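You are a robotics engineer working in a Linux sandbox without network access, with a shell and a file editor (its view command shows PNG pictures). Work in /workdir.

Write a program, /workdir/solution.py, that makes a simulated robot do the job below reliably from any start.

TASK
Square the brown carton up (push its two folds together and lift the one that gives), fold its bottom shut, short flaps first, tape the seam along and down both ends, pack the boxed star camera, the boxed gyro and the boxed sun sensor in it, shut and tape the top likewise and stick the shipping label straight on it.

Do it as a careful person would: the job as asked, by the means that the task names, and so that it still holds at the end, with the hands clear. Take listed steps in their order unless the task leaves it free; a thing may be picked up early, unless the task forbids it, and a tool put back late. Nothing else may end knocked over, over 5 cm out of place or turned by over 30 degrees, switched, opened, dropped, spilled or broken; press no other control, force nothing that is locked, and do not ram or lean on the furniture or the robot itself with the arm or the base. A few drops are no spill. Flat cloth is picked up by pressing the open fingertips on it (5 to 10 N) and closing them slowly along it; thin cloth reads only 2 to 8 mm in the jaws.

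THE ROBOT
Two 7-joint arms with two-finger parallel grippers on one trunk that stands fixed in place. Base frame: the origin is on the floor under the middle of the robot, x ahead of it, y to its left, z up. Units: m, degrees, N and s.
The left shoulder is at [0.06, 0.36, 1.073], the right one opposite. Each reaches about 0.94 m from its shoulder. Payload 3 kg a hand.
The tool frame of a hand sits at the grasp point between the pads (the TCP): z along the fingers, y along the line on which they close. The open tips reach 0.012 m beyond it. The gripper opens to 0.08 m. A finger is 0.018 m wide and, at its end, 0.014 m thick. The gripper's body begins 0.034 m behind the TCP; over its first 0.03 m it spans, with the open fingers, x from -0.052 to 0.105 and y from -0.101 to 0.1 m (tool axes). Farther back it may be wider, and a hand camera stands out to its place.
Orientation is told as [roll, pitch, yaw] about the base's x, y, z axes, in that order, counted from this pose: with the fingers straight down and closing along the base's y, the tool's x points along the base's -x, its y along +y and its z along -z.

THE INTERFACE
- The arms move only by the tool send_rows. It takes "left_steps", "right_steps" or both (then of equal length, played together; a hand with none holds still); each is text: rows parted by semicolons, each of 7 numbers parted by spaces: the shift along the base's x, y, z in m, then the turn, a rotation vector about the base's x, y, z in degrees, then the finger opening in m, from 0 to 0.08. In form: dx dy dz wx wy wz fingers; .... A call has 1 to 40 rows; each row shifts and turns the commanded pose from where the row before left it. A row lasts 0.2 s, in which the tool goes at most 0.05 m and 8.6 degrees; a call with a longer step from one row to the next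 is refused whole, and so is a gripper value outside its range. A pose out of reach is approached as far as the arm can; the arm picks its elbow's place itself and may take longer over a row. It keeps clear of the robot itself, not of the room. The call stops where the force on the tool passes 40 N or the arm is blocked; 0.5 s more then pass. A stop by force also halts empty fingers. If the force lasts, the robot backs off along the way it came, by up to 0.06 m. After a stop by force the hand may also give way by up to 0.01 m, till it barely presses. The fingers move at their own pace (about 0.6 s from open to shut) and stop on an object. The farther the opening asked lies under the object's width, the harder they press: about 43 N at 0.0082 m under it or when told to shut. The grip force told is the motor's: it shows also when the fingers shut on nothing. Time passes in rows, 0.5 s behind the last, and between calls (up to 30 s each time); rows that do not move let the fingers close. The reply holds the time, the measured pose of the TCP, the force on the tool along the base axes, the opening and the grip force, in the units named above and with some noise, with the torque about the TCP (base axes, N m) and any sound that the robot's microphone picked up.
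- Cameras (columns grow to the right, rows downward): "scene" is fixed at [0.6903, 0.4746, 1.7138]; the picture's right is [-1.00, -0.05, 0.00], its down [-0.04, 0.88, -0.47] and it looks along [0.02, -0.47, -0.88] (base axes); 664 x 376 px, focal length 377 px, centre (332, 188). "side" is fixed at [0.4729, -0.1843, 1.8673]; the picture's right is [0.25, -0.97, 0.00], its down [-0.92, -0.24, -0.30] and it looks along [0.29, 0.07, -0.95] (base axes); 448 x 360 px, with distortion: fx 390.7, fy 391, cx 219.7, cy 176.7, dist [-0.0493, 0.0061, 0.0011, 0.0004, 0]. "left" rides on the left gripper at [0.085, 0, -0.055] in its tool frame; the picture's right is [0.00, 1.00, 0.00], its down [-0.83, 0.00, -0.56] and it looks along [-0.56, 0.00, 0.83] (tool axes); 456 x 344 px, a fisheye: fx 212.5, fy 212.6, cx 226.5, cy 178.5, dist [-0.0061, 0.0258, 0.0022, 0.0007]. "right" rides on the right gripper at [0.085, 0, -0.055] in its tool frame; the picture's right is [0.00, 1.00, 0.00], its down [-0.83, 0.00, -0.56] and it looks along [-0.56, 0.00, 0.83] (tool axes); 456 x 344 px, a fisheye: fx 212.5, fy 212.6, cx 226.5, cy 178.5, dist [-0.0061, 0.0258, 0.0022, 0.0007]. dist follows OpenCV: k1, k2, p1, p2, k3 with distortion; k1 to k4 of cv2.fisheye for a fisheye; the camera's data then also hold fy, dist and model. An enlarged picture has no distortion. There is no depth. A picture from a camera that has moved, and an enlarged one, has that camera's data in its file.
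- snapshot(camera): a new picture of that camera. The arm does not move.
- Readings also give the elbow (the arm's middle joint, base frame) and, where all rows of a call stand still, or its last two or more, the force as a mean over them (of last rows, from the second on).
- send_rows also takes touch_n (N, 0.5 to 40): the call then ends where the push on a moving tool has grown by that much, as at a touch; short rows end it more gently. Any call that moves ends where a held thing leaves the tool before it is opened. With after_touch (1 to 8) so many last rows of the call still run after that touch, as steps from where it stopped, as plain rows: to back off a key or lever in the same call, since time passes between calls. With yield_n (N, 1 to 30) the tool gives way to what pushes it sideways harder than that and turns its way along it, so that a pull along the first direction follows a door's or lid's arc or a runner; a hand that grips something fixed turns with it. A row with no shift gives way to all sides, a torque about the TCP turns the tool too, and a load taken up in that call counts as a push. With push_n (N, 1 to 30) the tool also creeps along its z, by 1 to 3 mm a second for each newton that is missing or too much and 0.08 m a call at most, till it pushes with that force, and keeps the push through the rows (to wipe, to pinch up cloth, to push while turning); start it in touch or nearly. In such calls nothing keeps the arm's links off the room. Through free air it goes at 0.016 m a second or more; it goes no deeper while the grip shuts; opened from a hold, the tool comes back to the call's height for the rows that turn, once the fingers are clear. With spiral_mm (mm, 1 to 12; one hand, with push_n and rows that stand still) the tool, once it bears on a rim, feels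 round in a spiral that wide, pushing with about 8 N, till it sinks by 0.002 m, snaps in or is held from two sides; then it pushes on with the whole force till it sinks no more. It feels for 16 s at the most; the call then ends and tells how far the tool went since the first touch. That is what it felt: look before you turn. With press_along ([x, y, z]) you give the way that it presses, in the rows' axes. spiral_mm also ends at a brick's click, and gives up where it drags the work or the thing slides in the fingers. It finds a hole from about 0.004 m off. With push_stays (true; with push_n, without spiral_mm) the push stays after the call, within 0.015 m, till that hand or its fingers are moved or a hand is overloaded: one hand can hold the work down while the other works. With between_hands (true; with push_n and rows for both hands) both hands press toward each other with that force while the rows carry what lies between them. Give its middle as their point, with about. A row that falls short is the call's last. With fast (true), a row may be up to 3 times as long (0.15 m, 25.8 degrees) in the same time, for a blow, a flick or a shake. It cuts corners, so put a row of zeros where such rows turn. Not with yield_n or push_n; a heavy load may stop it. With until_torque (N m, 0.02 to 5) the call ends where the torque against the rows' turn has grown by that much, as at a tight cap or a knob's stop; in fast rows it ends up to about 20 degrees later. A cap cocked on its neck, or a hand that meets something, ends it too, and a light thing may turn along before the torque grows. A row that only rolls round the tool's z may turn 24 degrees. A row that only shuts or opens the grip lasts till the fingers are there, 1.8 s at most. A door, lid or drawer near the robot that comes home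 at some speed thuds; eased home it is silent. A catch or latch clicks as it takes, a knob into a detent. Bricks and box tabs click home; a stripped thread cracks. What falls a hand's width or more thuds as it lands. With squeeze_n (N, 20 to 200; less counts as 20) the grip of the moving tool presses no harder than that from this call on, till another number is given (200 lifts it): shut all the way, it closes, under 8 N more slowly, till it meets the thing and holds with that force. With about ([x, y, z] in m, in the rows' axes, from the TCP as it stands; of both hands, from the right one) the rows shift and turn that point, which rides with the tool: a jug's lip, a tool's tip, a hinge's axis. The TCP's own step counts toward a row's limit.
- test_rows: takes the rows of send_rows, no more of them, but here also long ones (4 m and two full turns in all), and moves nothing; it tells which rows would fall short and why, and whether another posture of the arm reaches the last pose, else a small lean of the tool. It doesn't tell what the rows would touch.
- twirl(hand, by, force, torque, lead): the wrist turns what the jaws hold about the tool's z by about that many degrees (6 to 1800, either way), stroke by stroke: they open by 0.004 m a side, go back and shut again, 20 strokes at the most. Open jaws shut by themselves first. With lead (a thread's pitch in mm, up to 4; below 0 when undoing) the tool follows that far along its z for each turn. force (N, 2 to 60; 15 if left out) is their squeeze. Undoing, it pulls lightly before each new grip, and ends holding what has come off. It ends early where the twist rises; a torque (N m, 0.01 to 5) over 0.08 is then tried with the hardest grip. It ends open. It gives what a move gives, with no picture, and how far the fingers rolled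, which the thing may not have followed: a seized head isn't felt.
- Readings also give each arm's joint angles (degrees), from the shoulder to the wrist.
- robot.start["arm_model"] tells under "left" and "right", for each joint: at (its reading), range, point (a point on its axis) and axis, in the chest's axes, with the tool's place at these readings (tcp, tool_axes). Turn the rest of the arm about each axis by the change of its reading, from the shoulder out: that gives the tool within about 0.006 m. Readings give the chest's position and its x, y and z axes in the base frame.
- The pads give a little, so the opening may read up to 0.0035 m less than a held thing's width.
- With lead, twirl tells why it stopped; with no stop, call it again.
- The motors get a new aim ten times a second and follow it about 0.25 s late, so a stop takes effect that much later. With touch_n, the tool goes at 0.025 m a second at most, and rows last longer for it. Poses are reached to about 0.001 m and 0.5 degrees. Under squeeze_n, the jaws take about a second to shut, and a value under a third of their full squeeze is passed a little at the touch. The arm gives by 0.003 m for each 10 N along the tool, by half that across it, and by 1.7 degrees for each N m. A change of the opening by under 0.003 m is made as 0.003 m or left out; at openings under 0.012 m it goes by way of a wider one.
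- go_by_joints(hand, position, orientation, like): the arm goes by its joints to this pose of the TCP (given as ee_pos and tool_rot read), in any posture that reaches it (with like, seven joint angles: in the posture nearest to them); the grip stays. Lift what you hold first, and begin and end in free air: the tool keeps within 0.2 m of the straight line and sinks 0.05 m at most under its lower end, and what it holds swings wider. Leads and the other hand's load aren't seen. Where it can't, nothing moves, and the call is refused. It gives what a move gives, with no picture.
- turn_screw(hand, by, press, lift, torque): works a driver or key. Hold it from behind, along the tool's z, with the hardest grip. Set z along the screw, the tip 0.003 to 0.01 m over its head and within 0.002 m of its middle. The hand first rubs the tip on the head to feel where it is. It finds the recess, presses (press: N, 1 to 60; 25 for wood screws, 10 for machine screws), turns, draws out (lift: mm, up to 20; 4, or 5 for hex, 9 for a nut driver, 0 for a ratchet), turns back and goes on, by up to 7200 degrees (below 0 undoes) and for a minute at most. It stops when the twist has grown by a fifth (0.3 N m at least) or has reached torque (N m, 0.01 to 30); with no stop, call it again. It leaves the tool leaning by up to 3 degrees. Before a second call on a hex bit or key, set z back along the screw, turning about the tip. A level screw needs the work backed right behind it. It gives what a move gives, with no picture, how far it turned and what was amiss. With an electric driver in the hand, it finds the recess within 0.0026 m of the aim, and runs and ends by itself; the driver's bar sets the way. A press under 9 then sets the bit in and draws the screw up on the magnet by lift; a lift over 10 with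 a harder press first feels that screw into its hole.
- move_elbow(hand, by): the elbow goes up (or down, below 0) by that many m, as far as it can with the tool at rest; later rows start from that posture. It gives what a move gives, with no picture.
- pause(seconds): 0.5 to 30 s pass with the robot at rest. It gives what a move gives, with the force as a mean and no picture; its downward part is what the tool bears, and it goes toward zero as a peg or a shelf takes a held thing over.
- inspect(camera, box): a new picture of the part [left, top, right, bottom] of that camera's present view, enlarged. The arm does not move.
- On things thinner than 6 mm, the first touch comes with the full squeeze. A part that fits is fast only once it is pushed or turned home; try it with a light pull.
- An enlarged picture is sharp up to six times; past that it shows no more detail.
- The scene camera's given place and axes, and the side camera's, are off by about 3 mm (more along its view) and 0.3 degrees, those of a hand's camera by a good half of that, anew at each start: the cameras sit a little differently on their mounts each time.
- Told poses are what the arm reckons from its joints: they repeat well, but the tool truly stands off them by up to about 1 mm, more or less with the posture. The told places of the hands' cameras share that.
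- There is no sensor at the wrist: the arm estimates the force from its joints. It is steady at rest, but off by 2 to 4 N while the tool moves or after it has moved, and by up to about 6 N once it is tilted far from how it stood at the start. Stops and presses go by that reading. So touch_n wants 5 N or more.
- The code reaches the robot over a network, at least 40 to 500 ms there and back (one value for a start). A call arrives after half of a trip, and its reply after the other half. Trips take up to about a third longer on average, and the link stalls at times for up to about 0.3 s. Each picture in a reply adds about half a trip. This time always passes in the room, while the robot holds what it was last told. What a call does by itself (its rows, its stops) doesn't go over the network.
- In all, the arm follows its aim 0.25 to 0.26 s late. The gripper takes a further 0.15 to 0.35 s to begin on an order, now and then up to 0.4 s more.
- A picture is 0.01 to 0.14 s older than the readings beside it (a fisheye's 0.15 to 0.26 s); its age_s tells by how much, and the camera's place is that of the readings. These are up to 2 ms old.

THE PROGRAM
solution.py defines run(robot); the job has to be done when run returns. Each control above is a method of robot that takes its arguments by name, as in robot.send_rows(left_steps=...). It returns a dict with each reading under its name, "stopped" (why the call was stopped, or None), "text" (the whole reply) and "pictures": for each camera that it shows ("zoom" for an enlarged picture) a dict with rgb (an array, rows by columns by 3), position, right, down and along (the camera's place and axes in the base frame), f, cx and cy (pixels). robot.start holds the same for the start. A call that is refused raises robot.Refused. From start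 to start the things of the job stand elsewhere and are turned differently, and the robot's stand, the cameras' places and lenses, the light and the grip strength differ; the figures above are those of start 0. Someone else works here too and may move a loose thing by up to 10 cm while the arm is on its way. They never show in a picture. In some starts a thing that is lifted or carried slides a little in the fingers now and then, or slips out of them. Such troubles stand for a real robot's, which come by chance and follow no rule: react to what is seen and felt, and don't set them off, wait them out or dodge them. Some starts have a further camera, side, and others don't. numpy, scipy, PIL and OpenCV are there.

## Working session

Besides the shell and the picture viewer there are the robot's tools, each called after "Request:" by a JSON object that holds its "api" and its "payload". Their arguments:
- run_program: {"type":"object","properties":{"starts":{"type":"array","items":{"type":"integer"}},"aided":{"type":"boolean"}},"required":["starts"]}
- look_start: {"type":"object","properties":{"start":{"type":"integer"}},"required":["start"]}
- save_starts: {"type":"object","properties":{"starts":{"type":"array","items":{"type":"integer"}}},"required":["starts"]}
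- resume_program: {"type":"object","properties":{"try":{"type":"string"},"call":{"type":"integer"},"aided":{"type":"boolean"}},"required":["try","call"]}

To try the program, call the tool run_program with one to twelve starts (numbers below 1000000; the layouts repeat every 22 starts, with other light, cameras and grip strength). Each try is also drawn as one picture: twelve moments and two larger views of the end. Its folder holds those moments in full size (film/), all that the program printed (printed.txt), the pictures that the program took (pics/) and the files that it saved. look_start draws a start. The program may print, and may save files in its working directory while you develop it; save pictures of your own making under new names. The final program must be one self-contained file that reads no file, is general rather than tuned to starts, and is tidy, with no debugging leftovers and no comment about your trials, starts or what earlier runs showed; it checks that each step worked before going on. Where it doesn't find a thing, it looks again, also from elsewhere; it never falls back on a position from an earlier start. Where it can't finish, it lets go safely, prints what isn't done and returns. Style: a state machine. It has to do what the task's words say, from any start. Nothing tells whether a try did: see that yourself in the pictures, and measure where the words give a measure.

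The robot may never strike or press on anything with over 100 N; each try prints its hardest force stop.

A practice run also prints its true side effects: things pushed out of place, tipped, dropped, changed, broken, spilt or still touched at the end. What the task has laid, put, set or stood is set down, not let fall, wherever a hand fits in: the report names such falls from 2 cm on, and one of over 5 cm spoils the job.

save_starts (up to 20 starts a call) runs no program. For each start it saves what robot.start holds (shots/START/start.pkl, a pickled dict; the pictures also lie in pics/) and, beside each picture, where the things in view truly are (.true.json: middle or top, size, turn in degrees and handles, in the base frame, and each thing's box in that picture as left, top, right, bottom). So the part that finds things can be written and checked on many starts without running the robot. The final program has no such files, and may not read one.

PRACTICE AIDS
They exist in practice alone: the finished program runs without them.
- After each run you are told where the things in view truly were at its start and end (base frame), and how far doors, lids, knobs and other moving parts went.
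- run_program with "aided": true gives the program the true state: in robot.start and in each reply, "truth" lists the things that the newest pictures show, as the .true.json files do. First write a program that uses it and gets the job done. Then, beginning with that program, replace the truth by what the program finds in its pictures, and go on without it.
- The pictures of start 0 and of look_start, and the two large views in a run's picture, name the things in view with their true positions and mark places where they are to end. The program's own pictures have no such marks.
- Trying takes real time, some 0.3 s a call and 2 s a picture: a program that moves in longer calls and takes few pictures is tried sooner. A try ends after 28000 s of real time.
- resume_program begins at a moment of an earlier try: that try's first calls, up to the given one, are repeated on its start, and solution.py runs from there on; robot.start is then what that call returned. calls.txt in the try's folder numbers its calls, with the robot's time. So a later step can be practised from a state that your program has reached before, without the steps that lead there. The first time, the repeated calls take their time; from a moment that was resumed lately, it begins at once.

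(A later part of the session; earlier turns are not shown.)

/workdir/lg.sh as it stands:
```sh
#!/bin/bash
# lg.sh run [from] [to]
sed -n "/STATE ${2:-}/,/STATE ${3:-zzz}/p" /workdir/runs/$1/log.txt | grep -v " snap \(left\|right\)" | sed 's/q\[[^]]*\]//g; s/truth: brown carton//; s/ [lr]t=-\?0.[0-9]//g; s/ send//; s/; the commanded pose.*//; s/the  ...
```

Request:
{"api": "run_program", "payload": {"starts": [0,2,4,17], "aided": true}}

```text
start 0: the program ran to its end; ended at 1178 s after 601 calls; force stops 5, the hardest at 65 N; side effects: pk tracker on the floor; pk label is still touched; picture: runs/048_start0/film.png
truly, at the start (base frame, m): brown carton middle [0.746, 0.009, 0.742], turned -93.0 degrees; boxed star camera middle [0.8, -0.554, 0.761], turned -23.0 degrees; brown carton inside top [0.701, 0.011, 0.818], turned -93.0 degrees; boxed gyro middle [0.612, 0.324, 0.76], turned -6.0 degrees; boxed sun sensor middle [0.602, 0.224, 0.756], turned -90.0 degrees; shipping label middle [0.844, 0.329, 0.815], turned -66.0 degrees; brown carton back bottom flap middle [0.65, -0.137, 0.751], turned to 0.0 degrees (shut 90.0, open 0.0); brown carton back wall middle [0.739, -0.141, 0.751], turned to 178.0 degrees (shut 90.0, open 0.0); brown carton front bottom flap middle [0.657, 0.013, 0.742], turned to 0.0 degrees (shut 90.0, open 0.0); brown carton left bottom flap middle [0.663, 0.048, 0.748], turned to 0.0 degrees (shut 90.0, open 0.0); label feeder middle [0.868, 0.339, 0.777], turned -66.0 degrees; red tape gun middle [0.76, -0.35, 0.769], turned -7.0 degrees; brown carton left wall middle [0.747, 0.044, 0.748], turned to 2.0 degrees (shut 90.0, open 0.0); brown carton back top flap middle [0.828, -0.145, 0.751], turned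 to 0.0 degrees (shut 90.0, open 0.0)
truly, at the end (base frame, m): brown carton middle [0.334, 0.081, 0.079], turned 44.0 degrees; boxed star camera middle [0.319, 0.21, 0.035], turned 131.0 degrees; brown carton inside top [0.291, 0.144, 0.124], turned 44.0 degrees; boxed gyro middle [0.309, 0.145, 0.047], turned -49.0 degrees; boxed sun sensor middle [0.278, 0.192, 0.062], turned -142.0 degrees; shipping label middle [0.557, 0.419, 1.036], turned 0.0 degrees; red tape gun middle [0.76, -0.347, 0.769], turned -6.0 degrees
truly, parts that move: brown carton back bottom flap turns from 90 (shut) to 0 (open) degrees: 0 at the start, 0 to 90.3 on the way, 89.9 at the end; brown carton back wall turns from 90 (shut) to 0 (open) degrees: 178 at the start, 46 to 178 on the way, 92.5 at the end; brown carton front bottom flap turns from 90 (shut) to 0 (open) degrees: 0 at the start, -1.4 to 90.3 on the way, 89.9 at the end; brown carton left bottom flap turns from 90 (shut) to 0 (open) degrees: 0 at the start, 0 to 161.6 on the way, 89.7 at the end; brown carton left wall turns from 90 (shut) to 0 (open) degrees: 2 at the start, 2 to 134 on the way, 87.5 at the end; brown carton back top flap turns from 90 (shut) to 0 (open) degrees: 0 at the start, -62.5 to 90.4 on the way, 90.4 at the end; brown carton left top flap turns from 90 (shut) to 0 (open) degrees: 0 at the start, 0 to 154.9 on the way, 90.3 at the end; brown carton front top flap turns from 90 (shut) to 0 (open) degrees: 0 at the start, -63.5 to 90.3 on the way, 90.2 at the end
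last state recover t=1177
tape: the tape gun has slid in the fingers
pack: stopped in row 1 (left hand): the arm was blocked (forearm on something outside); the commanded pose is now the measured one
pack: stopped in row 1 (left hand): the arm was blocked (forearm on something outside); the commanded pose is now the measured one
pack: stopped in row 1 (left hand): the arm was blocked (forearm on something outside); the commanded pose is now the measured one
pack: stopped in row 1 (left hand): the arm was blocked (forearm

start 2: the program ran to its end; ended at 1406 s after 771 calls; force stops 5, the hardest at 42 N; side effects: pk sensor on the floor; pk label is still touched; picture: runs/048_start2/film.png
truly, at the start (base frame, m): brown carton middle [0.687, 0.111, 0.742], turned -78.0 degrees; boxed star camera middle [0.775, -0.424, 0.761], turned 36.0 degrees; brown carton inside top [0.643, 0.101, 0.818], turned -78.0 degrees; boxed gyro middle [0.666, 0.379, 0.76], turned -25.0 degrees; boxed sun sensor middle [0.777, 0.29, 0.756], turned 9.0 degrees; shipping label middle [0.899, 0.391, 0.815], turned -64.0 degrees; brown carton back bottom flap middle [0.631, -0.055, 0.751], turned to 0.0 degrees (shut 90.0, open 0.0); brown carton back wall middle [0.718, -0.036, 0.751], turned to 178.0 degrees (shut 90.0, open 0.0); brown carton left bottom flap middle [0.596, 0.127, 0.748], turned to 0.0 degrees (shut 90.0, open 0.0); red tape gun middle [0.764, -0.261, 0.769], turned 8.0 degrees; brown carton front bottom flap middle [0.6, 0.092, 0.742], turned to 0.0 degrees (shut 90.0, open 0.0); brown carton back top flap middle [0.804, -0.018, 0.751], turned to 0.0 degrees (shut 90.0, open 0.0); brown carton left wall middle [0.679, 0.145, 0.748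], turned to 2.0 degrees (shut 90.0, open 0.0); brown carton left top flap middle [0.762, 0.162, 0.748], turned to 0.0 degrees (shut 90.0, open 0.0)
truly, at the end (base frame, m): brown carton middle [0.361, -0.011, 0.076], turned 33.0 degrees; boxed star camera middle [0.378, 0.061, 0.046], turned -51.0 degrees; brown carton inside top [0.331, 0.057, 0.123], turned 33.0 degrees; boxed gyro middle [0.333, 0.027, 0.049], turned -50.0 degrees; boxed sun sensor middle [0.304, 0.098, 0.048], turned 36.0 degrees; shipping label middle [0.555, 0.419, 1.038], turned 0.0 degrees; red tape gun middle [0.759, -0.257, 0.769], turned 9.0 degrees
truly, parts that move: brown carton back bottom flap turns from 90 (shut) to 0 (open) degrees: 0 at the start, 0 to 90.4 on the way, 89.9 at the end; brown carton back wall turns from 90 (shut) to 0 (open) degrees: 178 at the start, 46.6 to 178 on the way, 92.5 at the end; brown carton left bottom flap turns from 90 (shut) to 0 (open) degrees: 0 at the start, 0 to 154.2 on the way, 89.7 at the end; brown carton front bottom flap turns from 90 (shut) to 0 (open) degrees: 0 at the start, -2.1 to 90.3 on the way, 89.9 at the end; brown carton back top flap turns from 90 (shut) to 0 (open) degrees: 0 at the start, -63.6 to 90.4 on the way, 90.2 at the end; brown carton left wall turns from 90 (shut) to 0 (open) degrees: 2 at the start, 2 to 133.4 on the way, 87.5 at the end; brown carton left top flap turns from 90 (shut) to 0 (open) degrees: 0 at the start, -0.5 to 155.4 on the way, 90.3 at the end; brown carton front top flap turns from 90 (shut) to 0 (open) degrees: 0 at the start, -63.8 to 90.4 on the way, 90.2 at the end
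last state recover t=1406
tape: the tape gun has slid in the fingers
tape: the tape gun has slid in the fingers
tape: the tape gun has slid in the fingers
tape: stopped in row 4 (right hand): the held thing left the tool; the commanded pose is now the measured one
pack: stopped in row 1 (left hand): the arm was blocked (forearm on something outside); the commanded pose is now the measured one
pack: the sun sensor has met something
pack: stopped in row 1 (left hand): the arm was blocked (forearm on something outside); the

start 4: the program ran to its end; ended at 169 s after 109 calls; force stops 0; side effects: none; picture: runs/048_start4/film.png
truly, at the start (base frame, m): brown carton middle [0.689, 0.081, 0.742], turned -82.0 degrees; boxed star camera middle [0.615, -0.478, 0.761], turned 3.0 degrees; brown carton inside top [0.645, 0.075, 0.818], turned -82.0 degrees; boxed gyro middle [0.706, 0.288, 0.76], turned 153.0 degrees; boxed sun sensor middle [0.817, 0.308, 0.756], turned -20.0 degrees; shipping label middle [0.689, 0.419, 0.815], turned -85.0 degrees; brown carton back bottom flap middle [0.623, -0.08, 0.751], turned to 0.0 degrees (shut 90.0, open 0.0); brown carton back wall middle [0.711, -0.067, 0.751], turned to 178.0 degrees (shut 90.0, open 0.0); red tape gun middle [0.71, -0.309, 0.769], turned 8.0 degrees; brown carton front bottom flap middle [0.601, 0.068, 0.742], turned to 0.0 degrees (shut 90.0, open 0.0); brown carton back top flap middle [0.799, -0.054, 0.751], turned to 0.0 degrees (shut 90.0, open 0.0); brown carton left bottom flap middle [0.6, 0.103, 0.748], turned to 0.0 degrees (shut 90.0, open 0.0); brown carton left wall middle [0.684, 0.116, 0.748], turned to 2.0 degrees (shut 90.0, open 0.0); label feeder middle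 [0.715, 0.422, 0.777], turned -85.0 degrees; brown carton front top flap middle [0.777, 0.094, 0.742], turned to 0.0 degrees (shut 90.0, open 0.0); brown carton left top flap middle [0.768, 0.128, 0.748], turned to 0.0 degrees (shut 90.0, open 0.0)
truly, at the end (base frame, m): brown carton middle [0.689, 0.081, 0.742], turned -82.0 degrees; boxed star camera middle [0.615, -0.478, 0.761], turned 3.0 degrees; brown carton inside top [0.645, 0.075, 0.818], turned -82.0 degrees; boxed gyro middle [0.649, 0.311, 0.76], turned 153.0 degrees; boxed sun sensor middle [0.817, 0.308, 0.756], turned -20.0 degrees; shipping label middle [0.689, 0.419, 0.815], turned -85.0 degrees; label feeder middle [0.715, 0.422, 0.777], turned -85.0 degrees; red tape gun middle [0.71, -0.309, 0.769], turned 8.0 degrees
truly, parts that move: brown carton back bottom flap turns from 90 (shut) to 0 (open) degrees: 0 at the start, 0 to 0 on the way, 0 at the end; brown carton back wall turns from 90 (shut) to 0 (open) degrees: 178 at the start, 178 to 178 on the way, 178 at the end; brown carton front bottom flap turns from 90 (shut) to 0 (open) degrees: 0 at the start, 0 to 0 on the way, 0 at the end; brown carton back top flap turns from 90 (shut) to 0 (open) degrees: 0 at the start, 0 to 0 on the way, 0 at the end; brown carton left bottom flap turns from 90 (shut) to 0 (open) degrees: 0 at the start, 0 to 0 on the way, 0 at the end; brown carton left wall turns from 90 (shut) to 0 (open) degrees: 2 at the start, 2 to 2 on the way, 2 at the end; brown carton front top flap turns from 90 (shut) to 0 (open) degrees: 0 at the start, 0 to 0 on the way, 0 at the end; brown carton left top flap turns from 90 (shut) to 0 (open) degrees: 0 at the start, 0 to 0 on the way, 0 at the end
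last state survey t=169
make_room: the fingers missed the gyro
survey: cannot find the carton
survey: cannot find the carton
survey: cannot find the carton
survey: cannot find the carton
survey: cannot find the carton
survey: cannot find the carton
survey: cannot find the carton
Not done: squaring, bottom, gyro, sun sensor, star camera, top, label

start 17: the program ran to its end; ended at 161 s after 119 calls; force stops 0; side effects: none; picture: runs/048_start17/film.png
truly, at the start (base frame, m): brown carton middle [0.688, -0.114, 0.742], turned -107.0 degrees; boxed star camera middle [0.639, -0.566, 0.761], turned 137.0 degrees; brown carton inside top [0.645, -0.1, 0.818], turned -107.0 degrees; boxed gyro middle [0.923, -0.138, 0.76], turned 120.0 degrees; boxed sun sensor middle [0.75, 0.145, 0.756], turned -110.0 degrees; shipping label middle [0.907, 0.2, 0.815], turned -102.0 degrees; brown carton back bottom flap middle [0.559, -0.231, 0.751], turned to 0.0 degrees (shut 90.0, open 0.0); brown carton right bottom flap middle [0.552, -0.265, 0.744], turned to -0.0 degrees (shut 90.0, open 0.0); brown carton left bottom flap middle [0.617, -0.055, 0.748], turned to 0.0 degrees (shut 90.0, open 0.0); brown carton front bottom flap middle [0.603, -0.087, 0.742], turned to 0.0 degrees (shut 90.0, open 0.0); brown carton right wall middle [0.633, -0.291, 0.744], turned to 2.0 degrees (shut 90.0, open 0.0); brown carton back wall middle [0.643, -0.257, 0.751], turned to 178.0 degrees (shut 90.0, open 0.0); brown carton left wall middle [0.698, -0.08, 0.748], turned to 2.0 degrees (shut 90.0, open 0.0); brown carton left top flap middle [0.779, -0.105, 0.748], turned to 0.0 degrees (shut 90.0, open 0.0); brown carton back top flap middle [0.728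, -0.283, 0.751], turned to 0.0 degrees (shut 90.0, open 0.0); brown carton front top flap middle [0.773, -0.14, 0.742], turned to 0.0 degrees (shut 90.0, open 0.0)
truly, at the end (base frame, m): boxed star camera middle [0.639, -0.566, 0.761], turned 137.0 degrees; brown carton inside top [0.645, -0.1, 0.818], turned -107.0 degrees; boxed gyro middle [0.923, -0.136, 0.76], turned 120.0 degrees; boxed sun sensor middle [0.75, 0.145, 0.756], turned -110.0 degrees; shipping label middle [0.907, 0.2, 0.815], turned -102.0 degrees; brown carton right wall middle [0.633, -0.291, 0.744], turned to 2.0 degrees (shut 90.0, open 0.0); brown carton right bottom flap middle [0.552, -0.265, 0.744], turned to -0.0 degrees (shut 90.0, open 0.0); brown carton back wall middle [0.643, -0.257, 0.751], turned to 178.0 degrees (shut 90.0, open 0.0); brown carton back bottom flap middle [0.559, -0.231, 0.751], turned to 0.0 degrees (shut 90.0, open 0.0); brown carton back top flap middle [0.728, -0.283, 0.751], turned to 0.0 degrees (shut 90.0, open 0.0)
truly, parts that move: brown carton back bottom flap turns from 90 (shut) to 0 (open) degrees: 0 at the start, 0 to 0 on the way, 0 at the end; brown carton right bottom flap turns from 90 (shut) to 0 (open) degrees: -0 at the start, -0 to -0 on the way, -0 at the end; brown carton left bottom flap turns from 90 (shut) to 0 (open) degrees: 0 at the start, 0 to 0 on the way, 0 at the end; brown carton front bottom flap turns from 90 (shut) to 0 (open) degrees: 0 at the start, 0 to 0 on the way, 0 at the end; brown carton right wall turns from 90 (shut) to 0 (open) degrees: 2 at the start, 2 to 2 on the way, 2 at the end; brown carton back wall turns from 90 (shut) to 0 (open) degrees: 178 at the start, 178 to 178 on the way, 178 at the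 end; brown carton left wall turns from 90 (shut) to 0 (open) degrees: 2 at the start, 2 to 2 on the way, 2 at the end; brown carton left top flap turns from 90 (shut) to 0 (open) degrees: 0 at the start, 0 to 0 on the way, 0 at the end
last state survey t=161
make_room: it found no way there; nothing moved
survey: cannot find the carton
survey: cannot find the carton
survey: cannot find the carton
survey: cannot find the carton
survey: cannot find the carton
survey: cannot find the carton
survey: cannot find the carton
Not done: squaring, bottom, gyro, sun sensor, star camera, top, label
```

```bash
cd /workdir && ./lg.sh 048_start4 | grep -v "^ \[0\.\|^ truth: $" | head -36 | cut -c1-170; echo; grep -v "^      truth" runs/048_start17/log.txt | sed -n '/STATE make_room/,/STATE survey/p' | grep -v snap | cut -c1-200 | head -30;  ./lg.sh 048_start17 | grep "find flat" | head -4
```

```text
STATE survey call 0 t=0 wall=0
 [1 2s] look_from:1178 | L [0.6698 0.2703 1.0986] F[ 2 -2 -1] g0.0801 | R [ 0.6698 -0.2202 1.0992] F[ 0 0 -1] g0.0801 
 find tape gun: [ 0.7117 -0.3063 9. ] fits [(0.41, 0.42), (0.91, 0.84), (0.48, 0.47)] truth: red tape gun [0.71, -0.309, 0.769] y8.0 t0
 find label feeder: [0.6905 0.4191 4.75 ] fits [(0.85, 0.73)] truth: shipping label [0.689, 0.419, 0.815] y-85.0 t0 label feeder [0.715, 0.422, 0.777] y-85.0 t0
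 find gyro: [ 0.7071 0.2899 -22.5 0.74 ] fits [(0.91, 0.84)] truth: gyro [0.706, 0.288, 0.76] y153.0 t0
 find sun sensor: [ 0.8184 0.3093 -18.75 0.74 ] fits [(0.88, 0.82)] truth: sun sensor [0.817, 0.308, 0.756] y-20.0 t0
 find star camera: [ 0.6159 -0.4779 1.875 0.74 ] fits [(0.97, 0.9)] truth: star camera [0.615, -0.478, 0.761] y3.0 t0
 find flat: [0.6908 0.0833 8.3438 2. ] fits [(0.98, 0.96)] [0.689, 0.081, 0.742] y-82.0 t0 brown carton inside [0.645, 0.075, 0.818] y-82.0 tNone bb=0.0 lw=2.0 lb=0.0 bt=
 find leaflet: [ 1.0377 0.0917 -10.625 ] fits [(0.35, 0.38), (0.58, 0.43), (0.58, 0.42), (0.26, 0.18), (0.32, 0.25), (0.64, 0.56)] truth: 
STATE make_room call 3 t=2 wall=10
 [4 8s] travel:1174 | R [ 0.5498 -0.4204 1.1011] F[0 0 0] g0.0801 
 [5 10s] travel:1174 | L [0.7074 0.2893 0.8652] F[ 1 -1 1] g0.0738 
 find gyro: [ 0.7063 0.2886 -28.125 0.74 ] fits [(0.94, 0.89)] truth: gyro [0.706, 0.288, 0.76] y153.0 t0
 [7 12s] take:1244 | L [0.7063 0.2885 0.8189] F[1 0 0] g0.0738 
 [8 14s] take:1245 | L [0.7062 0.2892 0.7745] F[ 2 -1 -1] g0.0738 
 [9 16s] take:1246 | L [0.7062 0.289 0.7744] F[ 2 -1 -1] g0.0 
make_room: the fingers missed the gyro
STATE recover call 9 t=16 wall=28
 [10 18s] free_hands:1789 | L [0.7062 0.289 0.7744] F[ 2 -1 -1] g0.015 
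 [11 20s] free_hands:1789 | R [ 0.5498 -0.4203 1.1011] F[ 0 0 -2] g0.0801 
 [12 22s] free_hands:1789 | L [0.7035 0.2839 0.8185] F[-1 -2 0] g0.015 | R [ 0.5497 -0.4202 1.1462] F[ 0 -1 -2] g0.0801 
 [13 25s] free_hands:1789 | L [0.7032 0.2846 1.0706] F[ 1 -1 -1] g0.015 | R [ 0.5496 -0.4202 1.1461] F[ 0 -1 -1] g0.0801 
STATE survey call 13 t=25 wall=39
 [14 27s] look_from:1178 | L [0.6693 0.2705 1.1008] F[ 1 0 -1] g0.0801 | R [ 0.6697 -0.2195 1.1 ] F[0 0 0] g0.0801 
 find tape gun: [ 0.7111 -0.3061 9.1875] fits [(0.91, 0.85), (0.91, 0.85), (0.47, 0.47)] truth: red tape gun [0.71, -0.309, 0.769] y8.0 t0
 find label feeder: [0.6903 0.4193 4.75 ] fits [(0.88, 0.74)] truth: shipping label [0.689, 0.419, 0.815] y-85.0 t0 label feeder [0.715, 0.422, 0.777] y-85.0 t0
 find gyro: [ 0.6493 0.3135 -24.8438 0.74 ] fits [(0.91, 0.87)] truth: gyro [0.649, 0.311, 0.76] y153.0 t0
 find sun sensor: [ 0.8192 0.3097 -18.75 0.74 ] fits [(0.89, 0.82)] truth: sun sensor [0.817, 0.308, 0.756] y-20.0 t0
 find star camera: [ 0.6158 -0.4776 2.1094 0.74 ] fits [(0.97, 0.9)] truth: star camera [0.615, -0.478, 0.761] y3.0 t0
 find flat: None fits [] [0.689, 0.081, 0.742] y-82.0 t0 brown carton inside [0.645, 0.075, 0.818] y-82.0 tNone bb=0.0 lw=2.0 lb=0.0 bt=0.0 ft=0.0 fb=0.0
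 find leaflet: [ 1.0378 0.0901 -10.9375] fits [(0.6, 0.47), (0.24, 0.24), (0.34, 0.37), (0.6, 0.46), (0.33, 0.26), (0.7, 0.52)] truth: 
 [17 33s] look_from:1178 | L [0.6206 0.45 1.1503] F[ 2 -1 0] g0.0801 | R [ 0.6197 -0.4506 1.1499] F[ 1 1 -1] g0.0801 
 find flat: None fits [] [0.689, 0.081, 0.742] y-82.0 t0 brown carton inside [0.645, 0.075, 0.818] y-82.0 tNone
 [20 37s] look_from:1178 | L [0.7201 0.1495 1.1195] F[ 2 -2 0] g0.0801 | R [ 0.7206 -0.1497 1.1196] F[ 0 0 -1] g0.0801 
 find flat: None fits [] [0.689, 0.081, 0.742] y-82.0 t0 brown carton inside [0.645, 0.075, 0.818] y-82.0 tNone lw=2.0 ft=0.0 bb=0.0 bt=0.0 lb=0.0 fb=0.0
survey: cannot find the carton

STATE make_room call 3 t=2 wall=10
 [4 8s] travel:1174 send | L [0.5508 0.4196 1.1003] F[-1 0 0] g0.0799 q[ 2 -10 -8 126 -2 64 -6]
 [5 12s] travel:1174 send | R [ 0.9121 -0.1441 0.8642] F[0 0 1] g0.0799 q[ 14 66 4 58 58 14 108]
    find gyro: [  0.9233  -0.1361 120.       0.74  ] fits [(0.98, 0.93)] truth: gyro [0.923, -0.138, 0.76] y120.0 t0
 [7 14s] take:1244 send | R [ 0.9077 -0.1364 0.8227] F[0 0 0] g0.0799 q[ 20 73 -1 55 56 2 110]
 truth: brown carton [0.688, -0.114, 0.742] y-107.0 t0 lt=0.0 ft=0.0 lw=2.0 bt=0.0 lb=0.0 fb=0.0
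 [8 16s] take:1245 send | R [ 0.9125 -0.1454 0.7742] F[2 0 0] g0.0799 q[ 15 81 4 44 57 10 111]
 truth: brown carton [0.688, -0.114, 0.742] y-107.0 t0 lt=0.0 ft=0.0 lw=2.0 bt=0.0 lb=0.0 fb=0.0
 [9 18s] take:1246 send | R [ 0.9125 -0.1455 0.774 ] F[1 0 0] g0.0749 q[ 15 81 4 44 57 10 111]
 truth: brown carton [0.688, -0.114, 0.742] y-107.0 t0 lt=0.0 ft=0.0 lw=2.0 bt=0.0 lb=0.0 fb=0.0
 [11 19s] take:1253 send | R [ 0.9127 -0.1456 0.7986] F[ 1 0 -1] g0.0749 q[ 15 76 4 50 57 10 110]
 truth: brown carton [0.688, -0.114, 0.742] y-107.0 t0 lt=0.0 ft=0.0 lw=2.0 bt=0.0 lb=0.0 fb=0.0
 [12 23s] travel:1174 send | R [ 0.7207 -0.2494 1.0702] F[ 0 -1 -1] g0.0749 q[ 6 10 6 118 75 13 93]
  REFUSED go_by_joints: it found no way there; nothing moved
make_room: it found no way there; nothing moved
STATE recover call 12 t=23 wall=44
 [13 25s] free_hands:1789 send | L [0.5505 0.4202 1.1001] F[-1 0 0] g0.0799 q[ 2 -10 -8 126 -2 64 -6]
 [14 28s] free_hands:1789 send | L [0.5506 0.4202 1.145 ] F[-1 0 1] g0.0799 q[ 2 -12 -8 121 -2 71 -6] | R [ 0.7205 -0.2503 1.0955] F[ 1 -2 -2] g0.0749 q[ 7 8 5 119 68 14 100]
 [15 29s] free_hands:1789 send | L [0.5505 0.4203 1.145 ] F[-1 0 1] g0.0799 q[ 2 -12 -8 121 -2 71 -6] | R [ 0.7204 -0.2506 1.0956] F[ 1 -2 -2] g0.0749 q[ 7 7 5 119 68 14 100]
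 [16 30s] travel:1174 send | L [0.5505 0.4203 1.145 ] F[-1 0 1] g0.0799 q[ 2 -12 -8 121 -2 71 -6]
 [17 33s] travel:1174 send | R [ 0.9116 -0.143 0.8142] F[ 0 1 -2] g0.0749 q[ 18 74 -1 52 65 11 108]
    slip gyro [0. 0. 0.] truth: gyro [0.924, -0.137, 0.8] y120.0 t0
 [19 34s] set_down:1270 send | R [ 0.9118 -0.143 0.7891] F[ 0 1 -3] g0.0749 q[ 18 78 -1 47 64 12 109]
 truth: brown carton [0.688, -0.114, 0.742] y-107.0 t0 lt=0.0 ft=0.0 lw=2.0 bt=0.0 lb=0.0 fb=0.0
 [20 36s] set_down:1271 send | R [ 0.9117 -0.1433 0.774 ] F[0 0 0] g0.0749 q[ 18 82 -1 44 63 12 110]
 TEXT stopped in row 1 (right hand): the force on the tool changed by as much as was asked; the commanded pose now lies on the row's line, as far along as the tool got
 truth: brown carton [0.688, -0.114, 0.742] y-107.0 t0 lt=0.0 ft=0.0 lw=2.0 bt=0.0 lb=0.0 fb=0.0
 [21 38s] set_down:1274 send | R [ 0.911 -0.1428 0.7738] F[-1 0 0] g0.0799 q[ 18 81 -1 44 64 12 110]
 truth: brown carton [0.688, -0.114, 0.742] y-107.0 t0 lt=0.0 ft=0.0 lw=2.0 bt=0.0 lb=0.0 fb=0.0
 [22 39s] put_on_table:1286 send | R [ 0.9108 -0.1431 0.8639] F[ 0 -1 0] g0.0799 q[ 18 66 -2 58 64 12 110]
 find flat: [ 0.6881 -0.1094 -17.25 2. ] fits [(0.98, 0.95)] [0.688, -0.114, 0.742] y-107.0 t0 brown carton inside [0.645, -0.1, 0.818] y-107.0 tNone bt=0.0 bb=0.0 rb=-0.0 lw=2.0 ft=0.0 fb=0.0 lb=0.0
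 find flat: None fits [] [0.688, -0.114, 0.742] y-107.0 t0 brown carton inside [0.645, -0.1, 0.818] y-107.0 tNone bt=0.0 bb=0.0 rb=-0.0 lw=2.0 ft=0.0 fb=0.0 lb=0.0
 find flat: None fits [] [0.688, -0.114, 0.742] y-107.0 t0 brown carton inside [0.645, -0.1, 0.818] y-107.0 tNone bt=0.0
 find flat: None fits [] inside [0.645, -0.1, 0.818] y-107.0 tNone lw=2.0 ft=0.0 bt=0.0 lb=0.0 fb=0.0 bb=0.0 rb=-0.0
```

```bash
cd /workdir && for s in 0 2; do echo == $s; grep "^STATE\|^[a-z_]*:\|slip\|shares\|LABEL" runs/048_start$s/log.txt | sed 's/ wall=.*//; s/truth: //; s/; the commanded.*//' | cut -c1-130 | awk '/^STATE/{printf "%s:%s ", $2,$4; next}{print}'; done
```

```text
== 0
survey:0 make_room:3  [13 18s] slip:1257 snap left
    slip gyro [0. 0. 0.] gyro [0.58, 0.374, 0.8] y0.0 t0
make_room:17  [27 38s] slip:1257 snap left
    slip sun sensor [0. 0. 0.] sun sensor [0.701, 0.48, 0.796] y-90.0 t0
make_room:31  [40 56s] slip:1257 snap right
    slip tape gun [0. 0. 0.] red tape gun [0.767, -0.38, 0.809] y0.0 t0
make_room:44 square_up:44 check_squared:55 tip_over:59 check_tipped:66 fold_short_flaps:69 turn_for_taping:77 fold_long_flaps:87 tape:95  [106 198s] slip:1257 snap right
    slip tape gun [ 0.001 -0.004 -4.   ] red tape gun [0.806, -0.235, 1.12] y161.0 t90
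tape: the tape gun has slid in the fingers
recover:106  [112 211s] slip:1257 snap right
    slip tape gun [0. 0. 0.] red tape gun [0.768, -0.376, 0.808] y1.0 t0
tape:123  [134 247s] slip:1257 snap right
    slip tape gun [0. 0. 0.] red tape gun [0.799, -0.241, 1.12] y159.0 t90
put_gun_back:154  [157 309s] slip:1257 snap right
    slip tape gun [-0.0049  0.0025  0.    ] red tape gun [0.769, -0.373, 0.81] y1.0 t0
check_tape:161     shares [1.   0.82 1.  ]
tip_over:168 check_tipped:175 tip_over:178 check_tipped:185 spread_flaps:188 pack:196  [206 402s] slip:1257 snap left
    slip gyro [0. 0. 0.] gyro [0.669, 0.012, 0.961] y-91.0 t0
push_gyro_to_wall:212 pack:222  [232 451s] slip:1257 snap left
    slip sun sensor [ 0.0025 -0.0015  0.625 ] sun sensor [0.671, 0.058, 0.965] y178.0 t0
pack: stopped in row 1 (left hand): the arm was blocked (forearm on something outside)
recover:235  [241 468s] slip:1257 snap left
    slip sun sensor [0. 0. 0.] sun sensor [0.701, 0.478, 0.795] y-90.0 t0
pack:251  [261 499s] slip:1257 snap left
    slip sun sensor [ 0.0027 -0.0019  0.375 ] sun sensor [0.671, 0.058, 0.966] y177.0 t0
pack: stopped in row 1 (left hand): the arm was blocked (forearm on something outside)
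recover:264  [270 517s] slip:1257 snap left
    slip sun sensor [0. 0. 0.] sun sensor [0.699, 0.477, 0.794] y-91.0 t0
pack:280  [290 548s] slip:1257 snap left
    slip sun sensor [ 0.0022 -0.0014  0.5   ] sun sensor [0.672, 0.059, 0.965] y176.0 t0
pack: stopped in row 1 (left hand): the arm was blocked (forearm on something outside)
recover:293  [299 565s] slip:1257 snap left
    slip sun sensor [0. 0. 0.] sun sensor [0.697, 0.474, 0.796] y-91.0 t1
pack:309  [319 597s] slip:1257 snap left
    slip sun sensor [ 0.0037 -0.0025  0.5   ] sun sensor [0.672, 0.061, 0.965] y177.0 t0
pack: stopped in row 1 (left hand): the arm was blocked (forearm on something outside)
recover:322  [328 614s] slip:1257 snap left
    slip sun sensor [0. 0. 0.] sun sensor [0.697, 0.472, 0.794] y-91.0 t0
pack:338  [348 647s] slip:1257 snap left
    slip sun sensor [ 0.0023 -0.0015  0.5   ] sun sensor [0.671, 0.062, 0.965] y177.0 t0
pack: the sun sensor has met something
recover:351  [357 664s] slip:1257 snap left
    slip sun sensor [0. 0. 0.] sun sensor [0.697, 0.469, 0.795] y-91.0 t0
pack:367  [377 694s] slip:1257 snap left
    slip sun sensor [ 0.003 -0.002 -0.25 ] sun sensor [0.671, 0.066, 0.965] y177.0 t0
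pack:386  [398 735s] slip:1257 snap right
    slip star camera [ 0.    -0.002  1.875] star camera [0.668, 0.021, 0.959] y87.0 t0
turn_lengthwise:407 fold_short_flaps:417 turn_for_taping:425 fold_long_flaps:435 tape:443  [453 853s] slip:1257 snap right
    slip tape gun [0. 0. 0.] red tape gun [0.805, -0.24, 1.049] y161.0 t90
put_gun_back:474  [477 914s] slip:1257 snap right
    slip tape gun [0. 0. 0.] red tape gun [0.759, -0.35, 0.807] y-7.0 t1
check_tape:481     shares [1. 1. 1.]
take_label:490 stick_label:500 stick_label: stopped in row 6 (right hand): the force on the tool passed its limit at 45 N (the readings are from after the stop) 
recover:505 stick_label:514 stick_label: stopped in row 4 (right hand): the force on the tool passed its limit at 40 N (the readings are from after the stop) 
recover:519 stick_label:528 stick_label: stopped in row 6 (right hand): the force on the tool passed its limit at 44 N (the readings are from after the stop) 
recover:533 stick_label:542 stick_label: stopped in row 4 (right hand): the force on the tool passed its limit at 41 N (the readings are from after the stop) 
recover:547 stick_label:556 stick_label: stopped in row 6 (right hand): the force on the tool passed its limit at 65 N (the readings are from after the stop) 
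recover:560 recover: the carton does not stand as it should
recover:570 recover: the carton does not stand as it should
recover:579 recover: the carton does not stand as it should
recover:588 recover: the carton does not stand as it should
recover:597 == 2
survey:0 make_room:3  [13 17s] slip:1257 snap right
    slip star camera [0. 0. 0.] star camera [0.659, -0.445, 0.801] y45.0 t0
make_room:17  [26 35s] slip:1257 snap right
    slip tape gun [0. 0. 0.] red tape gun [0.8, -0.32, 0.809] y0.0 t0
make_room:30 square_up:30 check_squared:41 tip_over:45 check_tipped:52 fold_short_flaps:55 turn_for_taping:63 fold_long_flaps:73 tape:81  [91 171s] slip:1257 snap right
    slip tape gun [ 0.0056 -0.0055 -5.125 ] red tape gun [0.795, -0.236, 1.119] y160.0 t90
tape: the tape gun has slid in the fingers
recover:91  [97 184s] slip:1257 snap right
    slip tape gun [0. 0. 0.] red tape gun [0.801, -0.316, 0.809] y0.0 t0
tape:108  [118 216s] slip:1257 snap right
    slip tape gun [0.0041 0.0006 0.75  ] red tape gun [0.795, -0.234, 1.117] y161.0 t90
tape: the tape gun has slid in the fingers
recover:118  [124 229s] slip:1257 snap right
    slip tape gun [0. 0. 0.] red tape gun [0.802, -0.313, 0.808] y1.0 t1
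tape:135  [145 261s] slip:1257 snap right
    slip tape gun [ 0.0063 -0.0006 -1.    ] red tape gun [0.795, -0.235, 1.118] y160.0 t90
tape: the tape gun has slid in the fingers
recover:145  [151 273s] slip:1257 snap right
    slip tape gun [0. 0. 0.] red tape gun [0.803, -0.309, 0.808] y1.0 t1
tape:162 tape: stopped in row 4 (right hand): the held thing left the tool
recover:170 tape:181  [191 334s] slip:1257 snap right
    slip tape gun [0. 0. 0.] red tape gun [0.794, -0.237, 1.12] y157.0 t91
put_gun_back:213  [216 397s] slip:1257 snap right
    slip tape gun [0. 0. 0.] red tape gun [0.801, -0.294, 0.807] y-7.0 t1
check_tape:220     shares [0.92 1.   1.  ]
tip_over:227 check_tipped:234 tip_over:237 check_tipped:244 spread_flaps:247 pack:255  [265 485s] slip:1257 snap left
    slip gyro [0. 0. 0.] gyro [0.668, 0.007, 0.961] y-90.0 t0
push_gyro_to_wall:271 pack:281  [291 531s] slip:1257 snap left
    slip sun sensor [ 0.0025 -0.0005  1.125 ] sun sensor [0.67, 0.049, 0.964] y-2.0 t0
pack: stopped in row 1 (left hand): the arm was blocked (forearm on something outside)
recover:294  [300 546s] slip:1257 snap left
    slip sun sensor [0. 0. 0.] sun sensor [0.775, 0.289, 0.793] y8.0 t1
pack:310  [320 576s] slip:1257 snap left
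    slip sun sensor [ 0.0031 -0.0015  0.5   ] sun sensor [0.67, 0.021, 0.965] y-2.0 t0
pack: the sun sensor has met something
recover:323  [329 592s] slip:1257 snap left
    slip sun sensor [-0.0023 -0.001  -0.625 ] sun sensor [0.773, 0.289, 0.797] y8.0 t25
pack:339  [349 622s] slip:1257 snap left
    slip sun sensor [ 0.003 -0.001  0.   ] sun sensor [0.669, 0.02, 0.964] y-2.0 t0
pack: stopped in row 1 (left hand): the arm was blocked (forearm on something outside)
recover:352  [358 639s] slip:1257 snap left
    slip sun sensor [0. 0. 0.] sun sensor [0.771, 0.288, 0.794] y9.0 t0
pack:368  [378 668s] slip:1257 snap left
    slip sun sensor [ 0.0038 -0.0023  0.5   ] sun sensor [0.669, 0.019, 0.965] y-1.0 t0
pack: stopped in row 1 (left hand): the arm was blocked (forearm on something outside)
recover:381  [387 684s] slip:1257 snap left
    slip sun sensor [0. 0. 0.] sun sensor [0.77, 0.288, 0.794] y9.0 t0
pack:397  [407 714s] slip:1257 snap left
    slip sun sensor [ 0.0024  0.     -3.125 ] sun sensor [0.669, 0.019, 0.965] y-3.0 t0
pack: stopped in row 1 (left hand): the arm was blocked (forearm on something outside)
recover:410 recover: stopped in row 8 (left hand): the held thing left the tool
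recover:415 pack:429 pack: stopped in row 4 (left hand): the held thing left the tool
recover:438  [444 771s] slip:1257 snap left
    slip sun sensor None sun sensor [0.747, 0.217, 0.756] y0.0 t0
pack:454  [466 808s] slip:1257 snap left
    slip sun sensor [0.004  0.0039 3.125 ] sun sensor [0.668, 0.022, 0.964] y178.0 t0
pack:475  [485 840s] slip:1257 snap right
    slip star camera [0.0015 0.0003 1.875 ] star camera [0.668, -0.029, 0.96] y-91.0 t0
turn_lengthwise:494 fold_short_flaps:504 turn_for_taping:512 fold_long_flaps:522 tape:530  [541 955s] slip:1257 snap right
    slip tape gun [ 0.004  0.    -2.75 ] red tape gun [0.793, -0.246, 1.045] y158.0 t90
tape: the tape gun has slid in the fingers
recover:541  [547 967s] slip:1257 snap right
    slip tape gun [0. 0. 0.] red tape gun [0.8, -0.292, 0.809] y-5.0 t0
tape:558  [568 1000s] slip:1257 snap right
    slip tape gun [-0.0005 -0.004   0.    ] red tape gun [0.796, -0.243, 1.046] y160.0 t90
tape: the tape gun has slid in the fingers
recover:568  [574 1013s] slip:1257 snap right
    slip tape gun [0. 0. 0.] red tape gun [0.8, -0.287, 0.808] y-4.0 t1
tape:585  [595 1045s] slip:1257 snap right
    slip tape gun [0.005 0.    1.625] red tape gun [0.793, -0.242, 1.043] y160.0 t90
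tape: the tape gun has slid in the fingers
recover:595  [601 1058s] slip:1257 snap right
    slip tape gun [0. 0. 0.] red tape gun [0.802, -0.284, 0.806] y-4.0 t1
tape:612  [622 1091s] slip:1257 snap right
    slip tape gun [0. 0. 0.] red tape gun [0.796, -0.244, 1.046] y159.0 t91
put_gun_back:644  [647 1152s] slip:1257 snap right
    slip tape gun [-0.0036  0.003   1.    ] red tape gun [0.762, -0.26, 0.807] y8.0 t1
check_tape:651     shares [0.58 1.   1.  ]
take_label:661 stick_label:671 stick_label: stopped in row 4 (right hand): the force on the tool passed its limit at 42 N (the readings are from after the stop) 
recover:676 stick_label:685 stick_label: stopped in row 6 (right hand): the force on the tool passed its limit at 40 N (the readings are from after the stop) 
recover:689 stick_label:698 stick_label: stopped in row 2 (right hand): the force on the tool passed its limit at 40 N (the readings are from after the stop) 
recover:703 stick_label:712 stick_label: stopped in row 2 (right hand): the force on the tool passed its limit at 42 N (the readings are from after the stop) 
recover:717 stick_label:726 stick_label: stopped in row 6 (right hand): the force on the tool passed its limit at 40 N (the readings are from after the stop) 
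recover:730 recover: the carton does not stand as it should
recover:740 recover: the carton does not stand as it should
recover:749 recover: the carton does not stand as it should
recover:758 recover: the carton does not stand as it should
recover:767 
```

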